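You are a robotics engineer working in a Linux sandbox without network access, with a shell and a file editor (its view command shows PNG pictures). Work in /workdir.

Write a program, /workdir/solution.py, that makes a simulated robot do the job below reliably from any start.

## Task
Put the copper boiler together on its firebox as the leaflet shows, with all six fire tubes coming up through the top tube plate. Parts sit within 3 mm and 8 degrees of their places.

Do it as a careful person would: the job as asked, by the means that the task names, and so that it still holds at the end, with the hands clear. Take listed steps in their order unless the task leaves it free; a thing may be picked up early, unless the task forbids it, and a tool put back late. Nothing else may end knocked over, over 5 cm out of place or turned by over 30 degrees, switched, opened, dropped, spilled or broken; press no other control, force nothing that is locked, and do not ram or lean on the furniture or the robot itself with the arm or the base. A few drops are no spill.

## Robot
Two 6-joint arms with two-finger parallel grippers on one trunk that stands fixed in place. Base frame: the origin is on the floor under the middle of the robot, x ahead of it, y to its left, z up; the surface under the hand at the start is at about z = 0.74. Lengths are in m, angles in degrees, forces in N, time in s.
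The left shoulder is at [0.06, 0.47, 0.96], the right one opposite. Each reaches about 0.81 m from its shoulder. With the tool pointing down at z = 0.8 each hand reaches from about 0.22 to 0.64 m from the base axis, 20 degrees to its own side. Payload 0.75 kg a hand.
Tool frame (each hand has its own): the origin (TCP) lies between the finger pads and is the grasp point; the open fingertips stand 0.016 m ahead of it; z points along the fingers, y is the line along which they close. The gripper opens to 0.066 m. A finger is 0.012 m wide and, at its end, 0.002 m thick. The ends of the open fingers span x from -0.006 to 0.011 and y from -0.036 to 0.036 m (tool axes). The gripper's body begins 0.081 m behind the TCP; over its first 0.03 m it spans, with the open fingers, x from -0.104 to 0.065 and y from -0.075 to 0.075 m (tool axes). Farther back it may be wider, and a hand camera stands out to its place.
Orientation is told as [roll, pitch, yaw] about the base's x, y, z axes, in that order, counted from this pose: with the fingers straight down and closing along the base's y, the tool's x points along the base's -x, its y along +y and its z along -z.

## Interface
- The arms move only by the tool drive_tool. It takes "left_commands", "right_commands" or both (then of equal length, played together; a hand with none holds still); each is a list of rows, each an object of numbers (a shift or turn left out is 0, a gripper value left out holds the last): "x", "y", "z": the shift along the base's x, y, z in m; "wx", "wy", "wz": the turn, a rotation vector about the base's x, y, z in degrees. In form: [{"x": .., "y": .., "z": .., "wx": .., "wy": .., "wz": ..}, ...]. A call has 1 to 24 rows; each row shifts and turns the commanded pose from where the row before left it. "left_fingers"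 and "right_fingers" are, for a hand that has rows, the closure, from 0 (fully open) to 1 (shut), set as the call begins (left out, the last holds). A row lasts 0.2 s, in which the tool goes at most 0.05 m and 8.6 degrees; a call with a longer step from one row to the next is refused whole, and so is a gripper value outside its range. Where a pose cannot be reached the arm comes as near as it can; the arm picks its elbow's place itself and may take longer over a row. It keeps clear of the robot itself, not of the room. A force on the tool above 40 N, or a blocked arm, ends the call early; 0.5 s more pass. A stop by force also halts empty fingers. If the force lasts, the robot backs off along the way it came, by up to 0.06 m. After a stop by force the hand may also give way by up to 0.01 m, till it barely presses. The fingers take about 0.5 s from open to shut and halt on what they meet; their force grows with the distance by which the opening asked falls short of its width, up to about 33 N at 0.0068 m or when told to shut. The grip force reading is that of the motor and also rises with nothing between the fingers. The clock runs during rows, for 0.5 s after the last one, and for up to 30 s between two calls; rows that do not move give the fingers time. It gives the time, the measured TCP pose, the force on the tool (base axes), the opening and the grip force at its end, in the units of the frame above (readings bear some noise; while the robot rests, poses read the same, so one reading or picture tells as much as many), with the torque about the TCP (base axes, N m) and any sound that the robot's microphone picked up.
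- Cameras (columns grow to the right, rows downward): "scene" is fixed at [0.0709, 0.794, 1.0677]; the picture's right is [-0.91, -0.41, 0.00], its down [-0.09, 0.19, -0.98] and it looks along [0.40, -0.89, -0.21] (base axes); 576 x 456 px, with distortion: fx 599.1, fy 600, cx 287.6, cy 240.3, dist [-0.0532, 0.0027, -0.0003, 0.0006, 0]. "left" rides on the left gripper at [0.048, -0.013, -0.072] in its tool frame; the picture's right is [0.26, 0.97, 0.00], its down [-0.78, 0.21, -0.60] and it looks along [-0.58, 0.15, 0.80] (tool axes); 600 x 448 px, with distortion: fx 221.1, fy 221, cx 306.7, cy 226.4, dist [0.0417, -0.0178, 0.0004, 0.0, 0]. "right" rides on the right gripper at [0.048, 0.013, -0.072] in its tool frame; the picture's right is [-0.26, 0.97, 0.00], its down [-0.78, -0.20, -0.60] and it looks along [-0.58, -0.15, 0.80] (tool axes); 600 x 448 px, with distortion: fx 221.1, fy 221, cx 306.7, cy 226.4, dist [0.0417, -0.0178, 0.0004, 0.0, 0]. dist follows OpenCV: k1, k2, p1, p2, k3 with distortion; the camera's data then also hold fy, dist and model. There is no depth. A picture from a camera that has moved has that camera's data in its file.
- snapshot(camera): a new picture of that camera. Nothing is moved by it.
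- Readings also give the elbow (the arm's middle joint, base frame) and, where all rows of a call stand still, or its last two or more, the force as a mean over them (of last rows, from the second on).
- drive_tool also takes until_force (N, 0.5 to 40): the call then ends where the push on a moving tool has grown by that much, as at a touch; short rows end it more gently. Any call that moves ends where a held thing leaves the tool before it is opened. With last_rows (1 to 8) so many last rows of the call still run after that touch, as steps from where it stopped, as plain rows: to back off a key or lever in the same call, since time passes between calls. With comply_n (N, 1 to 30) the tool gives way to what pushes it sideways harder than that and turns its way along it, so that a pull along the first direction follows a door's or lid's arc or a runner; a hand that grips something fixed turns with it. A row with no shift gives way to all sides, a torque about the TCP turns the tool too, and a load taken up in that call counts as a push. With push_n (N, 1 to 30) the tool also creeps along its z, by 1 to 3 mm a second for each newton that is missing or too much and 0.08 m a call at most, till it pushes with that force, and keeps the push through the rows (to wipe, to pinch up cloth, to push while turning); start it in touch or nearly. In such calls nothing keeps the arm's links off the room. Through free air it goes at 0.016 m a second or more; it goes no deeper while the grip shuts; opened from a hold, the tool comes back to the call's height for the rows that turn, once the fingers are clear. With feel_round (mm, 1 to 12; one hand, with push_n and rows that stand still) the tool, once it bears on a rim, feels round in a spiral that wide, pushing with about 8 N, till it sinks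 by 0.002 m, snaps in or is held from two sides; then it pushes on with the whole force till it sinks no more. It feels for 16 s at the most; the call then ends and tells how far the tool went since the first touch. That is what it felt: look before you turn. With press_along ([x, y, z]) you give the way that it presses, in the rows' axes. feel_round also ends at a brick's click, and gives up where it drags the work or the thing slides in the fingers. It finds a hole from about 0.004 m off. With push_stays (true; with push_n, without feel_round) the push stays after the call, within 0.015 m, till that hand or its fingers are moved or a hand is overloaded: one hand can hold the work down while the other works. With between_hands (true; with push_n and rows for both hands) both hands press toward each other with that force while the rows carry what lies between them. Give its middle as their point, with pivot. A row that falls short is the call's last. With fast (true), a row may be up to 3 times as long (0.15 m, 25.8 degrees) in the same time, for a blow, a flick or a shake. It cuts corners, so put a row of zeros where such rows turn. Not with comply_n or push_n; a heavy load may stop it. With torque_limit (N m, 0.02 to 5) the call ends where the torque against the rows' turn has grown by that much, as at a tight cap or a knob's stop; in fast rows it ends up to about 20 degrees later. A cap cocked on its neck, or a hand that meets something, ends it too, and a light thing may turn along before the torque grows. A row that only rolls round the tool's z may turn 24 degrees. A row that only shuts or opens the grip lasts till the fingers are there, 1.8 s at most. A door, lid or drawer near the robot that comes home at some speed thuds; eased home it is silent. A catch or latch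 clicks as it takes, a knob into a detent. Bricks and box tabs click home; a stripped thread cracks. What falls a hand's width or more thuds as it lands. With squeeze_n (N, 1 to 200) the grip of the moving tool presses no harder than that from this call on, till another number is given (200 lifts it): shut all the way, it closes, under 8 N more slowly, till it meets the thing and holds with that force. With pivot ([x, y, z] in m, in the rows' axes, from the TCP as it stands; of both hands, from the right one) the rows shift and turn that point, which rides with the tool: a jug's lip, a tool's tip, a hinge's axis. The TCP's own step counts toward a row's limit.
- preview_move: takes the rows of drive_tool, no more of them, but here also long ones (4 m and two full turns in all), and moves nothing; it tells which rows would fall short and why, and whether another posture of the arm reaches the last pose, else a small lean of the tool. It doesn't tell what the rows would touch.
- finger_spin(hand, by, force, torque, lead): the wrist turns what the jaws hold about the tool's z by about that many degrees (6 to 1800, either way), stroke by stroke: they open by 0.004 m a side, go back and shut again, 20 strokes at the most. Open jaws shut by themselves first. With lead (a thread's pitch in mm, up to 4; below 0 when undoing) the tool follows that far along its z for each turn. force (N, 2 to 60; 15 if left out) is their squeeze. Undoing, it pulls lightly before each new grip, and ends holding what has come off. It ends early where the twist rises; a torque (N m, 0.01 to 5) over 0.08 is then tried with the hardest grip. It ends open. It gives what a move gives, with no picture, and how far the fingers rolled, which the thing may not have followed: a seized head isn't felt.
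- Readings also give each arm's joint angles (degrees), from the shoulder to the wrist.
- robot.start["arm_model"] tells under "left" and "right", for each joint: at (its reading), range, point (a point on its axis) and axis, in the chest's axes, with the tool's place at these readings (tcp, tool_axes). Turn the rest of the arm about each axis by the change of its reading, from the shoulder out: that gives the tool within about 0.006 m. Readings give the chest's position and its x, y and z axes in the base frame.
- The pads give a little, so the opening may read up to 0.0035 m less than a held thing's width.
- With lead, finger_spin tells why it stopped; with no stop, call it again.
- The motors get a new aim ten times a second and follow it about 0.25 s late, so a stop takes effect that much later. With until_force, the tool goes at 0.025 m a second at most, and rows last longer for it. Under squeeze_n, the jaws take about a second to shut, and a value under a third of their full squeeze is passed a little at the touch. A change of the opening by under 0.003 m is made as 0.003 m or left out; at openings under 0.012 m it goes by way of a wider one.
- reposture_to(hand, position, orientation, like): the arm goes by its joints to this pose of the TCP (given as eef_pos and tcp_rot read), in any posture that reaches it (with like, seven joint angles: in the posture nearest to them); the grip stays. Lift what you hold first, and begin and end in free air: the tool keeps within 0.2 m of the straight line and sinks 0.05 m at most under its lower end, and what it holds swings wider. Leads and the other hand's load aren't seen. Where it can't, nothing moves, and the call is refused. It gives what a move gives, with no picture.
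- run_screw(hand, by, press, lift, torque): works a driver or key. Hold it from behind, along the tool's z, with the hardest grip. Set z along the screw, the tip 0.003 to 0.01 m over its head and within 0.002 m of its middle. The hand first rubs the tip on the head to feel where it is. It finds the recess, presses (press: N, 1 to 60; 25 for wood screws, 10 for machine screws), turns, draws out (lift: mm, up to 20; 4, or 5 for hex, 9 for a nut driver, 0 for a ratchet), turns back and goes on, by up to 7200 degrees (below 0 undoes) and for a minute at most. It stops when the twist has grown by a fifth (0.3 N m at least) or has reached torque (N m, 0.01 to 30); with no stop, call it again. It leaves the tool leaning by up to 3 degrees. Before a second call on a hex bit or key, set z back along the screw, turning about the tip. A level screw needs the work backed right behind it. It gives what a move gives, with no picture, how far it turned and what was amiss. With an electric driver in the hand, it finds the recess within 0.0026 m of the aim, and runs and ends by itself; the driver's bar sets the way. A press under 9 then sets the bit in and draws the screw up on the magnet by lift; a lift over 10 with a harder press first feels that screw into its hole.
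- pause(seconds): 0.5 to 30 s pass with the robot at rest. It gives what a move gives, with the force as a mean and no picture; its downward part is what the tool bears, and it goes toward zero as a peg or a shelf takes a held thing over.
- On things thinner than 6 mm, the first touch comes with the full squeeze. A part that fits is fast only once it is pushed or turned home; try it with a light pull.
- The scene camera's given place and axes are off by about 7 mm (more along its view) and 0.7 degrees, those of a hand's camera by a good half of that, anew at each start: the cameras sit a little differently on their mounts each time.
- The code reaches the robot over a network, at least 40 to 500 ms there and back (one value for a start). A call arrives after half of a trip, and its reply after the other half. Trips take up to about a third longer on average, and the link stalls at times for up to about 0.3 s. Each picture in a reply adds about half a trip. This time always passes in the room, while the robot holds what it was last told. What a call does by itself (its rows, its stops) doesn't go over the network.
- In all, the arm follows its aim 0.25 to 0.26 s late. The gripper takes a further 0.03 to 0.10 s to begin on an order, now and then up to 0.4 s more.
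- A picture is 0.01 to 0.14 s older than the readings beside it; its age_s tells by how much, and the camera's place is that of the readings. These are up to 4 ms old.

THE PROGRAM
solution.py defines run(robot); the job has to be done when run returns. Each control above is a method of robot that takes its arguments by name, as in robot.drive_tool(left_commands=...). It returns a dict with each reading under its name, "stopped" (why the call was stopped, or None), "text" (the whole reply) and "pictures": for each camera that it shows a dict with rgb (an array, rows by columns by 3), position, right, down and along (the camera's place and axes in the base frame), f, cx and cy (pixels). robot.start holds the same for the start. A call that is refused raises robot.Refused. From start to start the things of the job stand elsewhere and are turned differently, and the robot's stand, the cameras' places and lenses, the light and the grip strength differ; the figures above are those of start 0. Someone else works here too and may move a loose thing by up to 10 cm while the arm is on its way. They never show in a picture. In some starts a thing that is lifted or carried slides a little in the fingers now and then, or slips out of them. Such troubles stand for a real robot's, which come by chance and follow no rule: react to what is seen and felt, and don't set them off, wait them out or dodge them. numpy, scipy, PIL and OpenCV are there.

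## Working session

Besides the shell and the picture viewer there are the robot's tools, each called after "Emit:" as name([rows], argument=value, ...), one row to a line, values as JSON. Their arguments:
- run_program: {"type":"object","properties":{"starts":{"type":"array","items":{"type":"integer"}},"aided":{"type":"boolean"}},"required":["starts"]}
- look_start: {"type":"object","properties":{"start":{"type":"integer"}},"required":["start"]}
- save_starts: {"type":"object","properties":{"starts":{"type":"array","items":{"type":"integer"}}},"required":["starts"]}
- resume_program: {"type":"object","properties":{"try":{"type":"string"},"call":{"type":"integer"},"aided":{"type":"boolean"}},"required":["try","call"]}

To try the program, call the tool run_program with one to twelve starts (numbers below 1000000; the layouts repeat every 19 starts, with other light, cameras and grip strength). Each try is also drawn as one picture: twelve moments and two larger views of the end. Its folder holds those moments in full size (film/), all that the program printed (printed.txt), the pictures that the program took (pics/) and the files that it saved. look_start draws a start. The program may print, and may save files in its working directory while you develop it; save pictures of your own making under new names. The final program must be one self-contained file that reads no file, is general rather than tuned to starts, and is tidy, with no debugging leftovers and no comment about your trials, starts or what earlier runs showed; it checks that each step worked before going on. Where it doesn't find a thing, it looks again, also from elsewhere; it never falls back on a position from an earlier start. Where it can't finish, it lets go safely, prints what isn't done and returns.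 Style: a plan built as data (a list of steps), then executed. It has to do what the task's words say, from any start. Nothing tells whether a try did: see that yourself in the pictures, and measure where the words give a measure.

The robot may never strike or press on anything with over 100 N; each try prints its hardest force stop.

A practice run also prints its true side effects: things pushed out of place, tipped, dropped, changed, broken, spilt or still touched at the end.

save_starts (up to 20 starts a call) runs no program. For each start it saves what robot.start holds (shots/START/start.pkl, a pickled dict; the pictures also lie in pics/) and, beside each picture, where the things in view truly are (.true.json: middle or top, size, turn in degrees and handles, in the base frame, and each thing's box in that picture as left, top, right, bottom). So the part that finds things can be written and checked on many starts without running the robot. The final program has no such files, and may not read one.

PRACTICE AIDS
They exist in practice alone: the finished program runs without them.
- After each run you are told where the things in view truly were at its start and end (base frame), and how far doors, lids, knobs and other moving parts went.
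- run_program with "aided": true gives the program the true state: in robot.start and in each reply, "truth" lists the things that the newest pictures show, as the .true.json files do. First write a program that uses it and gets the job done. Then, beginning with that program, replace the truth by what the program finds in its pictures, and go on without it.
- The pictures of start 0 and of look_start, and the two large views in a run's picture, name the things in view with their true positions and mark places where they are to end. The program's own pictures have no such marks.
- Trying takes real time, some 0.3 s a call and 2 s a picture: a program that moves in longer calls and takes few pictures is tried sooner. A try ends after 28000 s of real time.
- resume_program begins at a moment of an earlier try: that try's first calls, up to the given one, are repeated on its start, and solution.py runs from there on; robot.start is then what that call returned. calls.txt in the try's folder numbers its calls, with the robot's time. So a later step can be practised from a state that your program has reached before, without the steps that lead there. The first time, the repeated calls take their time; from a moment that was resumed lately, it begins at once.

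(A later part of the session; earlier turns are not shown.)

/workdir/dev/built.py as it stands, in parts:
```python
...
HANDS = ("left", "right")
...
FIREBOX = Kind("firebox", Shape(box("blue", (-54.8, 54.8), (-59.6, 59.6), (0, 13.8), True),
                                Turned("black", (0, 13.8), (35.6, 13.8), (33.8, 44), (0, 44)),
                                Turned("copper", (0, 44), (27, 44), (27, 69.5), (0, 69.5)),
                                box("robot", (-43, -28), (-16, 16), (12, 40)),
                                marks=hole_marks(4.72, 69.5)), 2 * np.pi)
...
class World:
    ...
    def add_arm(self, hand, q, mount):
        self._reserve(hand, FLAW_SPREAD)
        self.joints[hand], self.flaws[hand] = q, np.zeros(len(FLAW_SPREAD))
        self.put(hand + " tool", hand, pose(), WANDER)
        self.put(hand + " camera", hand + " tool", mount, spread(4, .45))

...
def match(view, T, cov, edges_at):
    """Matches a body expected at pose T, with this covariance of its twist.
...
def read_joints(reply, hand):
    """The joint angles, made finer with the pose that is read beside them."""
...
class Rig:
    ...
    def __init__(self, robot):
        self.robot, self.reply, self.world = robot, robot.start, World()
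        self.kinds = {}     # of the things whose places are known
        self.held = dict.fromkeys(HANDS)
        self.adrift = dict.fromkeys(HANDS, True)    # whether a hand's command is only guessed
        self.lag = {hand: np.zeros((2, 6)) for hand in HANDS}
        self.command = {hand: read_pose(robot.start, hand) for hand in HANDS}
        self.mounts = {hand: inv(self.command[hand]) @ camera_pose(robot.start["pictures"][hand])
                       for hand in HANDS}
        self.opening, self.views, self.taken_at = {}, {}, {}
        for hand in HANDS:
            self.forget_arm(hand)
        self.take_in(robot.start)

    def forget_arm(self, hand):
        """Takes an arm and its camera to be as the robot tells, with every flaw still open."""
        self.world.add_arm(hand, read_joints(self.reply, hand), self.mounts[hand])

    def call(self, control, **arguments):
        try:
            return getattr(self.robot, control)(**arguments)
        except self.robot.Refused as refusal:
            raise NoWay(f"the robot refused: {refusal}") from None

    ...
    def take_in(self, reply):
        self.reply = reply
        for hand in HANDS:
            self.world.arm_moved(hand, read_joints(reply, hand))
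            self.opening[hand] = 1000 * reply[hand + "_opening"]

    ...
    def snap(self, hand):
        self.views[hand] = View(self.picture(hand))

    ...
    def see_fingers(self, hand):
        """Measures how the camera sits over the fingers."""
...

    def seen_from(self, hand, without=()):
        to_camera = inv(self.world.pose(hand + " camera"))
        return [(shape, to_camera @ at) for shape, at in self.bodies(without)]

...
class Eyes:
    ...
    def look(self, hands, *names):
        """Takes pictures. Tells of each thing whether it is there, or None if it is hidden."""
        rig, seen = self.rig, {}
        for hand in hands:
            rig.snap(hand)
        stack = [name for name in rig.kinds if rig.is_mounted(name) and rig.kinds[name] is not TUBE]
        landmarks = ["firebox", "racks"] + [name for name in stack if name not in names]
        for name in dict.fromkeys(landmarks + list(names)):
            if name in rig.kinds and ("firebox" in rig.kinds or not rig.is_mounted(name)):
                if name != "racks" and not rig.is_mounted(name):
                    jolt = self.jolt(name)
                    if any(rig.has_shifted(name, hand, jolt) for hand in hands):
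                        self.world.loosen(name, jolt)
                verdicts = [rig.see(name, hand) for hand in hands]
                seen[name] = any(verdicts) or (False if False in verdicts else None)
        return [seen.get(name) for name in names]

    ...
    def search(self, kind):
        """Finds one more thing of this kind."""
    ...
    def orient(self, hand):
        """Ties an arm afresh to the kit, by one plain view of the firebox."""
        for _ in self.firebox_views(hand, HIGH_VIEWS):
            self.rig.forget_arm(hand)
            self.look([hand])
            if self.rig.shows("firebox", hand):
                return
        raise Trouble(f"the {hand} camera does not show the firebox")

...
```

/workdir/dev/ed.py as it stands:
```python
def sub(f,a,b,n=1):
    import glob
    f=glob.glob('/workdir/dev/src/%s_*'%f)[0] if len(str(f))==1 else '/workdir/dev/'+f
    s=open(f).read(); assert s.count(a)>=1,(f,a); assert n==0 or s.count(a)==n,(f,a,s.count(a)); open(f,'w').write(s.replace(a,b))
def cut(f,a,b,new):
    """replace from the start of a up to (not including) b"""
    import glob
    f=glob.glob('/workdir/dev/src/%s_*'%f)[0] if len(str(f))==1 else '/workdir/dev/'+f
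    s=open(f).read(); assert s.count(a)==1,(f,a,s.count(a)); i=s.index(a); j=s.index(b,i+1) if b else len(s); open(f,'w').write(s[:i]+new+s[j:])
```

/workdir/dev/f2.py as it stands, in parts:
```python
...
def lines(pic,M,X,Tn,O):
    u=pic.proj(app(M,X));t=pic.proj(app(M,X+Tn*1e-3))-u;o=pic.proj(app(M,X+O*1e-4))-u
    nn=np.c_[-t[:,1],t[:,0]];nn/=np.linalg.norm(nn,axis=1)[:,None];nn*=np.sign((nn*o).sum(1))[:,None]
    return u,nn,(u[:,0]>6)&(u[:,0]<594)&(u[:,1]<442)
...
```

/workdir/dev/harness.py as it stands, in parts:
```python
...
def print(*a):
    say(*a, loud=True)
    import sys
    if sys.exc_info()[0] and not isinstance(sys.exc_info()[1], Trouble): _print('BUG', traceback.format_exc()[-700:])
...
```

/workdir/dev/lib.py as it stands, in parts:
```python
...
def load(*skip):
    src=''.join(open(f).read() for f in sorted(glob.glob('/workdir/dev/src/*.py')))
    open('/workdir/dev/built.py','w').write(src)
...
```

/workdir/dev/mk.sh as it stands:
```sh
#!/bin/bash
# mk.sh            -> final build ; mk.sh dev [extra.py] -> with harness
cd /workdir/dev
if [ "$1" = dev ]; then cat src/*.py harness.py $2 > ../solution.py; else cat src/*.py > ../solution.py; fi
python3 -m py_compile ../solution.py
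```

View /workdir/v/a.png

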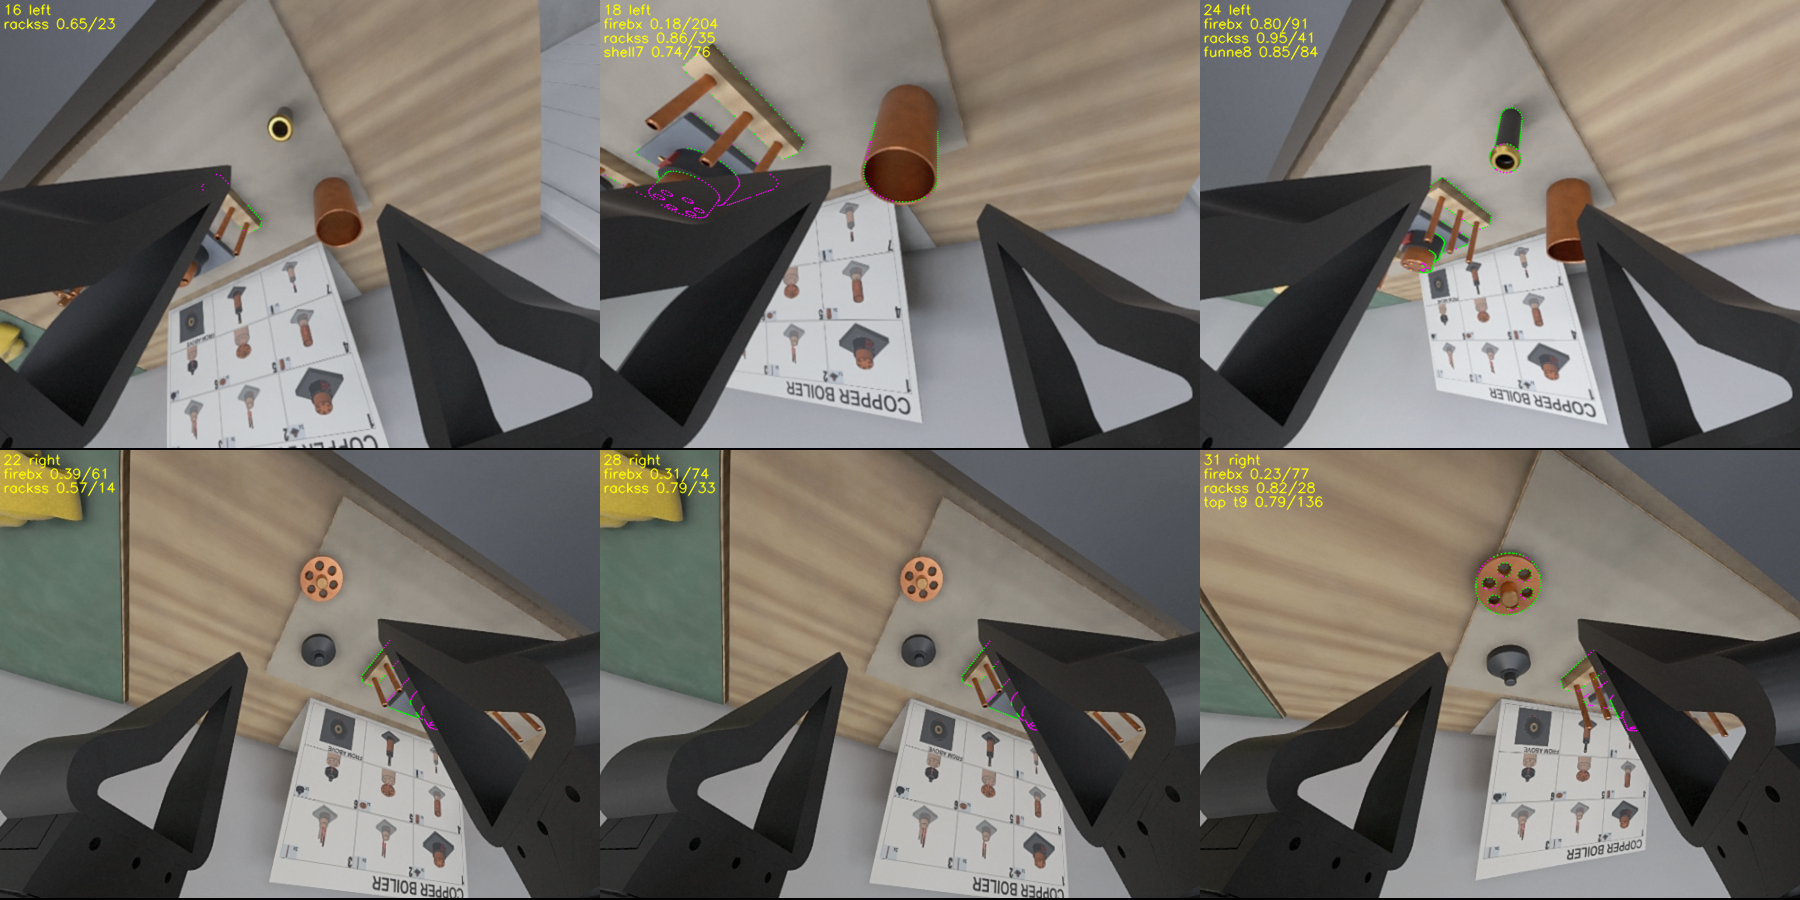

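```bash
cd /workdir/dev; cat > /tmp/e.py <<'EOF'
import sys; sys.path.insert(0,'/workdir/dev')
from ed import *
cut(5,'''        for hand in HANDS:
            self.forget_arm(hand)
''','''    def call(self''','''        for hand in HANDS:
            self.world.add_arm(hand, read_joints(robot.start, hand), self.mounts[hand])
        self.take_in(robot.start)

''')
sub(5,'''    def seen_from(self''','''    def begin_afresh(self, hand):
        """Forgets what was learnt of an arm's flaws, and measures anew how its camera sits."""
        self.world.add_arm(hand, self.world.joints[hand], self.mounts[hand])
        self.snap(hand)
        self.see_fingers(hand)

    def seen_from(self''')
sub(8,'''            self.rig.forget_arm(hand)
''','')
sub(7,'self.rig.forget_arm(hand)','self.rig.begin_afresh(hand)')
sub(7,'''            rig.snap(hand)
            rig.see_fingers(hand)
        self.search(FIREBOX)''','''            rig.begin_afresh(hand)
        self.search(FIREBOX)''')
EOF
python3 /tmp/e.py; ./mk.sh dev; awk 'length>100' src/*.py; diff -r src_024 src | grep -c '^[<>]'; cat > z6.py <<'EOF'
import glob,re,sys,pickle
for d in sorted(glob.glob('/workdir/runs/%s*'%sys.argv[1])):
    ls=open(d+'/lines.txt').read().split('\n');R=pickle.load(open(d+'/rec.pkl','rb'))
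    w=[(x[1],x[2],x[0][:7],L['n']) for L in R['looks'] for x in {y[0]:y for y in L['seen']}.values() if x[1] is not None and x[2]>30 and (x[0] in('firebox','racks') or x[0] in L['held'].values())]
    f=[l.split(']')[0][1:]+l.split()[3][0] for l in ls if 'find firebox' in l and ' T ' in l]
    print(d.split('/')[-1],'fb',f,'jolts',sum('JOLT firebox' in l for l in ls),'strokes',sum('] stroke' in l for l in ls),sorted(w)[:2])
EOF
```

```text
85
```

Emit:
run_program(starts=[104,111,105,106,110,85,86,90], aided=true)

```text
start 104: the program ran to its end; ended at 770 s after 381 calls; force stops 0; side effects: none; picture: runs/027_start104/film.png
truly, at the start (base frame, m): copper fire tube middle [0.321, 0.102, 0.795], turned -90.0 degrees; copper fire tube middle [0.321, -0.168, 0.795], turned -90.0 degrees; copper fire tube middle [0.355, 0.102, 0.795], turned -90.0 degrees; copper fire tube middle [0.355, -0.168, 0.795], turned -90.0 degrees; copper fire tube middle [0.389, 0.102, 0.795], turned -90.0 degrees; copper fire tube middle [0.389, -0.168, 0.795], turned -90.0 degrees; copper boiler shell middle [0.389, 0.275, 0.794], turned 93.0 degrees; top tube plate middle [0.323, -0.297, 0.762], turned 178.0 degrees; black smoke hood middle [0.429, -0.334, 0.769], turned -24.0 degrees; brass topped funnel pipe middle [0.322, 0.243, 0.781], turned -26.0 degrees; boiler firebox middle [0.385, -0.033, 0.784], turned -90.0 degrees; boiler kit board middle [0.335, -0.033, 0.754], turned -90.0 degrees; boiler leaflet middle [0.593, -0.016, 0.873], turned -90.0 degrees
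truly, at the end (base frame, m): copper boiler shell middle [0.385, -0.033, 0.838], turned 24.0 degrees; top tube plate middle [0.386, -0.034, 0.89], turned 91.0 degrees; black smoke hood middle [0.386, -0.034, 0.907], turned -37.0 degrees; brass topped funnel pipe middle [0.386, -0.034, 0.946], turned -104.0 degrees; boiler firebox middle [0.385, -0.033, 0.784], turned -90.0 degrees; boiler kit board middle [0.335, -0.033, 0.754], turned -90.0 degrees
[381] The boiler is put together.
calls 381 strokes 11 cpu 83

start 111: the program ran to its end; ended at 766 s after 363 calls; force stops 0; side effects: none; picture: runs/027_start111/film.png
truly, at the start (base frame, m): copper fire tube middle [0.321, 0.152, 0.795], turned -90.0 degrees; copper fire tube middle [0.321, -0.118, 0.795], turned -90.0 degrees; copper fire tube middle [0.355, 0.152, 0.795], turned -90.0 degrees; copper fire tube middle [0.355, -0.118, 0.795], turned -90.0 degrees; copper fire tube middle [0.389, 0.152, 0.795], turned -90.0 degrees; copper fire tube middle [0.389, -0.118, 0.795], turned -90.0 degrees; copper boiler shell middle [0.472, 0.304, 0.794], turned 172.0 degrees; top tube plate middle [0.282, -0.284, 0.762], turned -24.0 degrees; black smoke hood middle [0.387, -0.234, 0.769], turned 175.0 degrees; brass topped funnel pipe middle [0.242, 0.371, 0.752], turned 13.0 degrees; boiler firebox middle [0.385, 0.017, 0.784], turned -90.0 degrees; boiler kit board middle [0.335, 0.017, 0.754], turned -90.0 degrees; boiler leaflet middle [0.597, 0.017, 0.873], turned -90.0 degrees
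truly, at the end (base frame, m): copper boiler shell middle [0.385, 0.017, 0.838], turned 104.0 degrees; top tube plate middle [0.385, 0.017, 0.89], turned -91.0 degrees; black smoke hood middle [0.385, 0.017, 0.907], turned -113.0 degrees; brass topped funnel pipe middle [0.385, 0.017, 0.946], turned 115.0 degrees; boiler firebox middle [0.385, 0.017, 0.784], turned -90.0 degrees; boiler kit board middle [0.335, 0.017, 0.754], turned -90.0 degrees; yellow duster middle [0.328, -0.675, 0.766], its own corners [[0.304, -0.721, 0.741], [0.218, -0.661, 0.744], [0.363, -0.682, 0.81], [0.379, -0.762, 0.747]], 19% lying open
[363] The boiler is put together.
calls 363 strokes 11 cpu 90

start 105: the program ran to its end; ended at 822 s after 376 calls; force stops 0; side effects: none; picture: runs/027_start105/film.png
truly, at the start (base frame, m): copper fire tube middle [0.271, 0.152, 0.795], turned -90.0 degrees; copper fire tube middle [0.271, -0.118, 0.795], turned -90.0 degrees; copper fire tube middle [0.305, 0.152, 0.795], turned -90.0 degrees; copper fire tube middle [0.305, -0.118, 0.795], turned -90.0 degrees; copper fire tube middle [0.339, 0.152, 0.795], turned -90.0 degrees; copper fire tube middle [0.339, -0.118, 0.795], turned -90.0 degrees; copper boiler shell middle [0.35, 0.3, 0.794], turned 41.0 degrees; top tube plate middle [0.235, -0.301, 0.762], turned 65.0 degrees; black smoke hood middle [0.392, -0.235, 0.769], turned 132.0 degrees; brass topped funnel pipe middle [0.282, 0.321, 0.781], turned -179.0 degrees; boiler firebox middle [0.335, 0.017, 0.784], turned -90.0 degrees; boiler leaflet middle [0.544, 0.039, 0.873], turned -89.0 degrees; boiler kit board middle [0.285, 0.017, 0.754], turned -90.0 degrees
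truly, at the end (base frame, m): copper boiler shell middle [0.335, 0.017, 0.838], turned 60.0 degrees; top tube plate middle [0.335, 0.017, 0.89], turned -30.0 degrees; black smoke hood middle [0.335, 0.018, 0.907], turned 116.0 degrees; brass topped funnel pipe middle [0.335, 0.018, 0.946], turned -142.0 degrees; boiler firebox middle [0.335, 0.017, 0.784], turned -90.0 degrees; boiler kit board middle [0.285, 0.017, 0.754], turned -90.0 degrees; yellow duster middle [0.278, -0.675, 0.766], its own corners [[0.254, -0.721, 0.741], [0.168, -0.661, 0.744], [0.313, -0.682, 0.81], [0.329, -0.762, 0.747]], 19% lying open; boiler leaflet middle [0.544, 0.039, 0.873], turned -89.0 degrees
[376] The boiler is put together.
calls 376 strokes 11 cpu 83

start 106: the program ran to its end; ended at 815 s after 401 calls; force stops 0; side effects: none; picture: runs/027_start106/film.png
truly, at the start (base frame, m): copper fire tube middle [0.371, 0.052, 0.795], turned -90.0 degrees; copper fire tube middle [0.371, -0.218, 0.795], turned -90.0 degrees; copper fire tube middle [0.405, 0.052, 0.795], turned -90.0 degrees; copper fire tube middle [0.405, -0.218, 0.795], turned -90.0 degrees; copper fire tube middle [0.439, 0.052, 0.795], turned -90.0 degrees; copper fire tube middle [0.439, -0.218, 0.795], turned -90.0 degrees; copper boiler shell middle [0.501, 0.218, 0.794], turned 158.0 degrees; top tube plate middle [0.368, -0.363, 0.762], turned -60.0 degrees; black smoke hood middle [0.499, -0.326, 0.769], turned -111.0 degrees; brass topped funnel pipe middle [0.333, 0.271, 0.752], turned 11.0 degrees; boiler firebox middle [0.435, -0.083, 0.784], turned -90.0 degrees; boiler kit board middle [0.385, -0.083, 0.754], turned -90.0 degrees; boiler leaflet middle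 [0.649, -0.099, 0.873], turned -89.0 degrees
truly, at the end (base frame, m): copper boiler shell middle [0.435, -0.083, 0.838], turned 167.0 degrees; top tube plate middle [0.435, -0.082, 0.89], turned 31.0 degrees; black smoke hood middle [0.435, -0.082, 0.907], turned -57.0 degrees; brass topped funnel pipe middle [0.435, -0.082, 0.946], turned 176.0 degrees; boiler kit board middle [0.385, -0.083, 0.754], turned -90.0 degrees; boiler firebox middle [0.435, -0.083, 0.784], turned -90.0 degrees
[401] The boiler is put together.
calls 401 strokes 13 cpu 102

start 110: the program ran to its end; ended at 724 s after 363 calls; force stops 0; side effects: none; picture: runs/027_start110/film.png
truly, at the start (base frame, m): copper fire tube middle [0.371, 0.052, 0.795], turned -90.0 degrees; copper fire tube middle [0.371, -0.218, 0.795], turned -90.0 degrees; copper fire tube middle [0.405, 0.052, 0.795], turned -90.0 degrees; copper fire tube middle [0.405, -0.218, 0.795], turned -90.0 degrees; copper fire tube middle [0.439, 0.052, 0.795], turned -90.0 degrees; copper fire tube middle [0.439, -0.218, 0.795], turned -90.0 degrees; copper boiler shell middle [0.343, 0.158, 0.794], turned 33.0 degrees; top tube plate middle [0.325, -0.412, 0.76], turned 143.0 degrees; black smoke hood middle [0.416, -0.339, 0.769], turned 178.0 degrees; brass topped funnel pipe middle [0.311, 0.271, 0.752], turned -149.0 degrees; boiler firebox middle [0.435, -0.083, 0.784], turned -90.0 degrees; boiler kit board middle [0.385, -0.083, 0.754], turned -90.0 degrees; boiler leaflet middle [0.647, -0.083, 0.873], turned -90.0 degrees
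truly, at the end (base frame, m): copper boiler shell middle [0.435, -0.083, 0.838], turned -15.0 degrees; top tube plate middle [0.435, -0.084, 0.89], turned 90.0 degrees; black smoke hood middle [0.435, -0.084, 0.907], turned -110.0 degrees; brass topped funnel pipe middle [0.435, -0.084, 0.946], turned 126.0 degrees; boiler kit board middle [0.385, -0.083, 0.754], turned -90.0 degrees; boiler firebox middle [0.435, -0.083, 0.784], turned -90.0 degrees
[363] The boiler is put together.
calls 363 strokes 11 cpu 93

start 85: the program ran to its end; ended at 926 s after 387 calls; force stops 0; side effects: none; picture: runs/027_start85/film.png
truly, at the start (base frame, m): copper fire tube middle [0.321, 0.102, 0.795], turned -90.0 degrees; copper fire tube middle [0.321, -0.168, 0.795], turned -90.0 degrees; copper fire tube middle [0.355, 0.102, 0.795], turned -90.0 degrees; copper fire tube middle [0.355, -0.168, 0.795], turned -90.0 degrees; copper fire tube middle [0.389, 0.102, 0.795], turned -90.0 degrees; copper fire tube middle [0.389, -0.168, 0.795], turned -90.0 degrees; copper boiler shell middle [0.389, 0.275, 0.794], turned 93.0 degrees; top tube plate middle [0.323, -0.297, 0.762], turned 178.0 degrees; black smoke hood middle [0.429, -0.334, 0.769], turned -24.0 degrees; brass topped funnel pipe middle [0.322, 0.243, 0.781], turned -26.0 degrees; boiler firebox middle [0.385, -0.033, 0.784], turned -90.0 degrees; boiler kit board middle [0.335, -0.033, 0.754], turned -90.0 degrees; boiler leaflet middle [0.593, -0.016, 0.873], turned -90.0 degrees
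truly, at the end (base frame, m): copper boiler shell middle [0.385, -0.033, 0.838], turned 106.0 degrees; top tube plate middle [0.385, -0.033, 0.89], turned 90.0 degrees; black smoke hood middle [0.386, -0.033, 0.907], turned 59.0 degrees; brass topped funnel pipe middle [0.386, -0.033, 0.946], turned -103.0 degrees; boiler firebox middle [0.385, -0.033, 0.784], turned -90.0 degrees; boiler kit board middle [0.335, -0.033, 0.754], turned -90.0 degrees
[387] The boiler is put together.
calls 387 strokes 11 cpu 83

start 86: the program ran to its end; ended at 763 s after 369 calls; force stops 0; side effects: none; picture: runs/027_start86/film.png
truly, at the start (base frame, m): copper fire tube middle [0.271, 0.152, 0.795], turned -90.0 degrees; copper fire tube middle [0.271, -0.118, 0.795], turned -90.0 degrees; copper fire tube middle [0.305, 0.152, 0.795], turned -90.0 degrees; copper fire tube middle [0.305, -0.118, 0.795], turned -90.0 degrees; copper fire tube middle [0.339, 0.152, 0.795], turned -90.0 degrees; copper fire tube middle [0.339, -0.118, 0.795], turned -90.0 degrees; copper boiler shell middle [0.35, 0.3, 0.794], turned 41.0 degrees; top tube plate middle [0.235, -0.301, 0.762], turned 65.0 degrees; black smoke hood middle [0.392, -0.235, 0.769], turned 132.0 degrees; brass topped funnel pipe middle [0.282, 0.321, 0.781], turned -179.0 degrees; boiler firebox middle [0.335, 0.017, 0.784], turned -90.0 degrees; boiler kit board middle [0.285, 0.017, 0.754], turned -90.0 degrees; boiler leaflet middle [0.544, 0.039, 0.873], turned -89.0 degrees
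truly, at the end (base frame, m): copper boiler shell middle [0.335, 0.017, 0.838], turned -32.0 degrees; top tube plate middle [0.336, 0.016, 0.89], turned -31.0 degrees; black smoke hood middle [0.336, 0.016, 0.907], turned 108.0 degrees; brass topped funnel pipe middle [0.336, 0.015, 0.946], turned -143.0 degrees; boiler firebox middle [0.335, 0.017, 0.784], turned -90.0 degrees; boiler kit board middle [0.285, 0.017, 0.754], turned -90.0 degrees; yellow duster middle [0.278, -0.675, 0.766], its own corners [[0.254, -0.721, 0.741], [0.169, -0.661, 0.744], [0.314, -0.682, 0.81], [0.329, -0.762, 0.747]], 19% lying open; boiler leaflet middle [0.544, 0.039, 0.873], turned -89.0 degrees
[369] The boiler is put together.
calls 369 strokes 11 cpu 82

start 90: the program ran to its end; ended at 903 s after 400 calls; force stops 0; side effects: none; picture: runs/027_start90/film.png
truly, at the start (base frame, m): copper fire tube middle [0.321, 0.052, 0.795], turned -90.0 degrees; copper fire tube middle [0.321, -0.218, 0.795], turned -90.0 degrees; copper fire tube middle [0.355, 0.052, 0.795], turned -90.0 degrees; copper fire tube middle [0.355, -0.218, 0.795], turned -90.0 degrees; copper fire tube middle [0.389, 0.052, 0.795], turned -90.0 degrees; copper fire tube middle [0.389, -0.218, 0.795], turned -90.0 degrees; copper boiler shell middle [0.424, 0.19, 0.794], turned 143.0 degrees; top tube plate middle [0.345, -0.415, 0.759], turned 39.0 degrees; black smoke hood middle [0.32, -0.319, 0.769], turned 73.0 degrees; brass topped funnel pipe middle [0.294, 0.191, 0.781], turned -170.0 degrees; boiler firebox middle [0.385, -0.083, 0.784], turned -90.0 degrees; boiler kit board middle [0.335, -0.083, 0.754], turned -90.0 degrees; boiler leaflet middle [0.597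, -0.083, 0.873], turned -90.0 degrees
truly, at the end (base frame, m): copper boiler shell middle [0.386, -0.083, 0.838], turned 159.0 degrees; top tube plate middle [0.385, -0.082, 0.89], turned 29.0 degrees; black smoke hood middle [0.385, -0.083, 0.907], turned 32.0 degrees; brass topped funnel pipe middle [0.385, -0.083, 0.946], turned -123.0 degrees; boiler firebox middle [0.385, -0.083, 0.784], turned -90.0 degrees; boiler kit board middle [0.335, -0.083, 0.754], turned -90.0 degrees; boiler leaflet middle [0.597, -0.083, 0.873], turned -90.0 degrees
[400] The boiler is put together.
calls 400 strokes 13 cpu 95
```

```bash
cd /workdir; python3 dev/z6.py 027; for d in runs/01[3-9]*/ runs/023*/ runs/027*/; do [ -f $d/lines.txt ] && grep -H "left the tool\|left the fingers\|not where\|not in the fingers" $d/lines.txt | grep -v '!!' | sed 's/runs.//;s/.lines.txt//' | cut -c1-120; done; ls -d runs/01[3-9]*/ runs/023*/ runs/027*/ | wc -l; for s in 105 106 110; do echo == $s; grep -n -i "stop\|left the" runs/024_start$s/calls.txt | head -3; done
```

```text
027_start104 fb ['11l'] jolts 2 strokes 11 [(0.65, 63, 'smoke h', 339), (0.67, 78, 'top tub', 308)]
027_start105 fb ['10l'] jolts 2 strokes 11 [(0.5, 74, 'firebox', 31), (0.55, 67, 'firebox', 33)]
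027_start106 fb ['6l'] jolts 1 strokes 13 [(0.66, 76, 'top tub', 314), (0.67, 84, 'top tub', 313)]
027_start110 fb ['6l'] jolts 4 strokes 11 [(0.52, 63, 'smoke h', 315), (0.65, 63, 'smoke h', 314)]
027_start111 fb ['6l'] jolts 4 strokes 11 [(0.7, 70, 'top tub', 287), (0.7, 84, 'top tub', 286)]
027_start85 fb ['11l'] jolts 0 strokes 11 [(0.69, 72, 'top tub', 312), (0.73, 82, 'top tub', 311)]
027_start86 fb ['11l'] jolts 2 strokes 11 [(0.46, 52, 'firebox', 116), (0.65, 147, 'firebox', 175)]
027_start90 fb ['7r'] jolts 3 strokes 13 [(0.49, 72, 'smoke h', 354), (0.66, 195, 'firebox', 26)]
014_start14/:[499] Giving up: the right arm was stopped (stopped in row 23 (right hand): the held thing left the tool; t
014_start3/:[274] top tube plate: the top tube plate is not where it was; trying again
017_start14/:[287] top tube plate: the right arm was stopped (stopped in row 5 (right hand): the held thing left the too
017_start3/:[335] smoke hood: the right arm was stopped (stopped in row 7 (right hand): the held thing left the tool; th
017_start3/:[360] smoke hood: the right arm was stopped (stopped in row 7 (right hand): the held thing left the tool; th
017_start8/:[346] smoke hood: the right arm was stopped (stopped in row 8 (right hand): the held thing left the tool; th
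018_start17/:[273] top tube plate: the top tube plate is not where it was.
018_start17/:[311] top tube plate: the right arm was stopped (stopped in row 6 (right hand): the held thing left the too
018_start22/:[303] smoke hood: the smoke hood is not where it was.
019_start7/:[274] top tube plate: the top tube plate is not where it was.
023_start72/:[274] top tube plate: the right arm was stopped (stopped in row 6 (right hand): the held thing left the too
72
== 105
== 106
== 110
```

```bash
cd /workdir/dev; cat > z7.py <<'EOF'
import glob,re,pickle,numpy as np
out={'smoke hood':[],'top tube plate':[]}
for d in sorted(glob.glob('/workdir/runs/01[6-9]*')+glob.glob('/workdir/runs/02[37]*')):
    try: ls=open(d+'/lines.txt').read().split('\n')
    except: continue
    R=None
    for i,l in enumerate(ls):
        m=re.match(r'\[(\d+)\] take (smoke hood|top tube plate) #\d+ (\w+) lean (\d+)',l)
        if m:
            for j in range(i+1,min(i+14,len(ls))):
                h=re.match(r'\[(\d+)\] hold ([\d.]+) \[(.*)\]',ls[j])
                if h:
                    R=R or pickle.load(open(d+'/rec.pkl','rb'));c={x[0]:x[3] for x in R['calls']};n=int(h[1])
                    slip=any('left the tool' in x for x in ls[j:j+3])
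                    out[m[2]].append((float(h[3].split()[2]),d.split('/')[-1],m[4],h[2],h[3],c[n][m[3]+'_grip_force'],slip,c[n+1][m[3]+'_opening'],c[n+1][m[3]+'_grip_force']));break
for k,v in out.items():
    v.sort();z=np.array([x[0] for x in v]);print(k,len(v),np.percentile(z,[0,10,50,90,100]),'force',np.percentile([x[5] for x in v],[0,10,50,90,100]),'open',np.percentile([float(x[3]) for x in v],[0,10,50,90,100]))
    for x in v:
        if x[6]: print('  slip',x)
    for x in v[-3:]: print('  top',x)
EOF
python3 z7.py
```

```text
smoke hood 58 [37.4  37.97 38.9  39.96 41.9 ] force [19.9  23.61 32.7  33.23 33.5 ] open [14.7 14.8 14.9 15.  15.2]
  slip (37.9, '017_start3', '20', '15.0', '-0.4 -0.8 37.9', 33.2, True, 0.015, 33.6)
  slip (38.4, '017_start8', '20', '14.8', '-0.1  0.5 38.4', 32.8, True, 0.0148, 33.1)
  slip (38.5, '017_start3', '30', '15.0', '-0.0  0.2 38.5', 32.7, True, 0.0, 25.7)
  top (40.5, '019_start2', '20', '15.0', '  2.7   0.9  40.5', 23.7, False, 0.015, 23.7)
  top (40.6, '023_start58', '20', '14.9', '  0.9   0.3  40.6', 33.2, False, 0.0149, 32.3)
  top (41.9, '027_start105', '20', '14.9', '-0.8  1.5 41.9', 32.8, False, 0.0149, 32.9)
top tube plate 58 [21.6  22.   22.7  23.33 23.9 ] force [19.7  24.1  32.8  33.33 33.8 ] open [14.8 14.9 15.  15.2 15.2]
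  slip (22.4, '018_start17', '30', '15.0', '  0.2   0.3  22.4', 24.2, True, 0.0, 18.8)
  slip (23.2, '017_start14', '30', '14.9', ' 2.5 -0.1 23.2', 32.7, True, 0.0149, 32.6)
  top (23.7, '023_start74', '40', '15.2', '  0.8   2.0  23.7', 19.7, False, 0.0152, 19.8)
  top (23.7, '027_start90', '30', '15.0', ' 3.3 -0.2 23.7', 33.8, False, 0.015, 33.2)
  top (23.9, '018_start8', '30', '14.8', ' 0.5 -1.6 23.9', 33.4, False, 0.0148, 33.2)
```

```bash
cd /workdir/dev; python3 -c "
from ed import *
sub(5,'found.quality < .35','found.quality < .3')"; ./mk.sh; cd ..; wc -l solution.py; awk 'length>100' solution.py; python3 -m pyflakes solution.py 2>&1 | head -3; md5sum solution.py; diff dev/final_024.py solution.py | grep '^>' | cut -c3-
```

```text
1840 solution.py
python3.13: No module named pyflakes
8517029f17b9e9c0754161df36f8e207  solution.py
def rough_guesses(view, T, edges, root, doubt):
    normals = view.trace(T, edges)[1]
    """Matches a body expected at pose T, with this covariance of its twist.

    Gives None if it is hidden, or if what shows of it is little enough to fit by chance.
    """
    doubt = np.sqrt(np.mean(((view.trace(T, edges)[2] @ root) ** 2).sum(1)))    # in px
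    needed = max(12, 3 * doubt)
    if len(edges.points) < needed:
        return None
             for guess in rough_guesses(view, T, edges, root, doubt)]
    if len(edges.points) < needed:
        self.mounts = {hand: inv(self.command[hand]) @ camera_pose(robot.start["pictures"][hand])
                       for hand in HANDS}
            self.world.add_arm(hand, read_joints(robot.start, hand), self.mounts[hand])
    def begin_afresh(self, hand):
        """Forgets what was learnt of an arm's flaws, and measures anew how its camera sits."""
        self.world.add_arm(hand, self.world.joints[hand], self.mounts[hand])
        self.snap(hand)
        self.see_fingers(hand)

    def belies(self, name, hand):
        """Whether a hand's last picture leaves no doubt that a thing is not where it is put."""
        found = self.compare(name, hand)
        return bool(found and found.count > 30 and found.quality < .3)

# Views of the firebox, as distance, tilt and turn. The high ones clear any thing not yet found.
HIGH_VIEWS = ((280, 10, 0), (280, 10, 30), (280, 10, -30))
CLOSE_VIEWS = ((250, 10, 0), (200, 45, 20), (170, 20, -25))
    def cross_check(self, hands, *names):
        """Makes sure that none of these hands' last pictures belies one of these things."""
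        for hand, name in itertools.product(hands, names):
            if self.rig.belies(name, hand):
                raise Trouble(f"the {hand} camera shows the {self.rig.kinds[name].label} elsewhere")

    def lookouts(self, spots):
        """Names the hands as they stand, then takes one over one spot after another."""
        for x, y in spots:
        for hand in self.lookouts(sorted(LOOKOUTS, key=norm) if kind is FIREBOX else LOOKOUTS):
    def firebox_views(self, hand, views):
        """Takes a hand's camera to one of these views after another."""
        for view in views:
            if self.face(hand, carry(self.world.pose("firebox"), 50 * Z), *view):
                yield view

    def orient(self, hand):
        """Ties an arm afresh to the kit, by one plain view of the firebox."""
        for _ in self.firebox_views(hand, HIGH_VIEWS):
            self.rig.begin_afresh(hand)
            self.look([hand])
            if self.rig.shows("firebox", hand):
                return
        raise Trouble(f"the {hand} camera does not show the firebox")

        """Finds the firebox, the racks beside it and the tubes in them, with both arms."""
            rig.begin_afresh(hand)
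        unsure = [hand for hand in HANDS if not rig.shows("firebox", hand)]
        for hand in unsure:
            self.orient(hand)
            for _ in self.firebox_views(hand, CLOSE_VIEWS):
                self.look([hand], *names)
                self.cross_check([hand], "firebox", "racks")
                rig.see_fingers(hand)
                unsure = [name for name in unsure if not rig.shows(name, hand)]
        self.eyes.cross_check(HANDS, "firebox", name)
```

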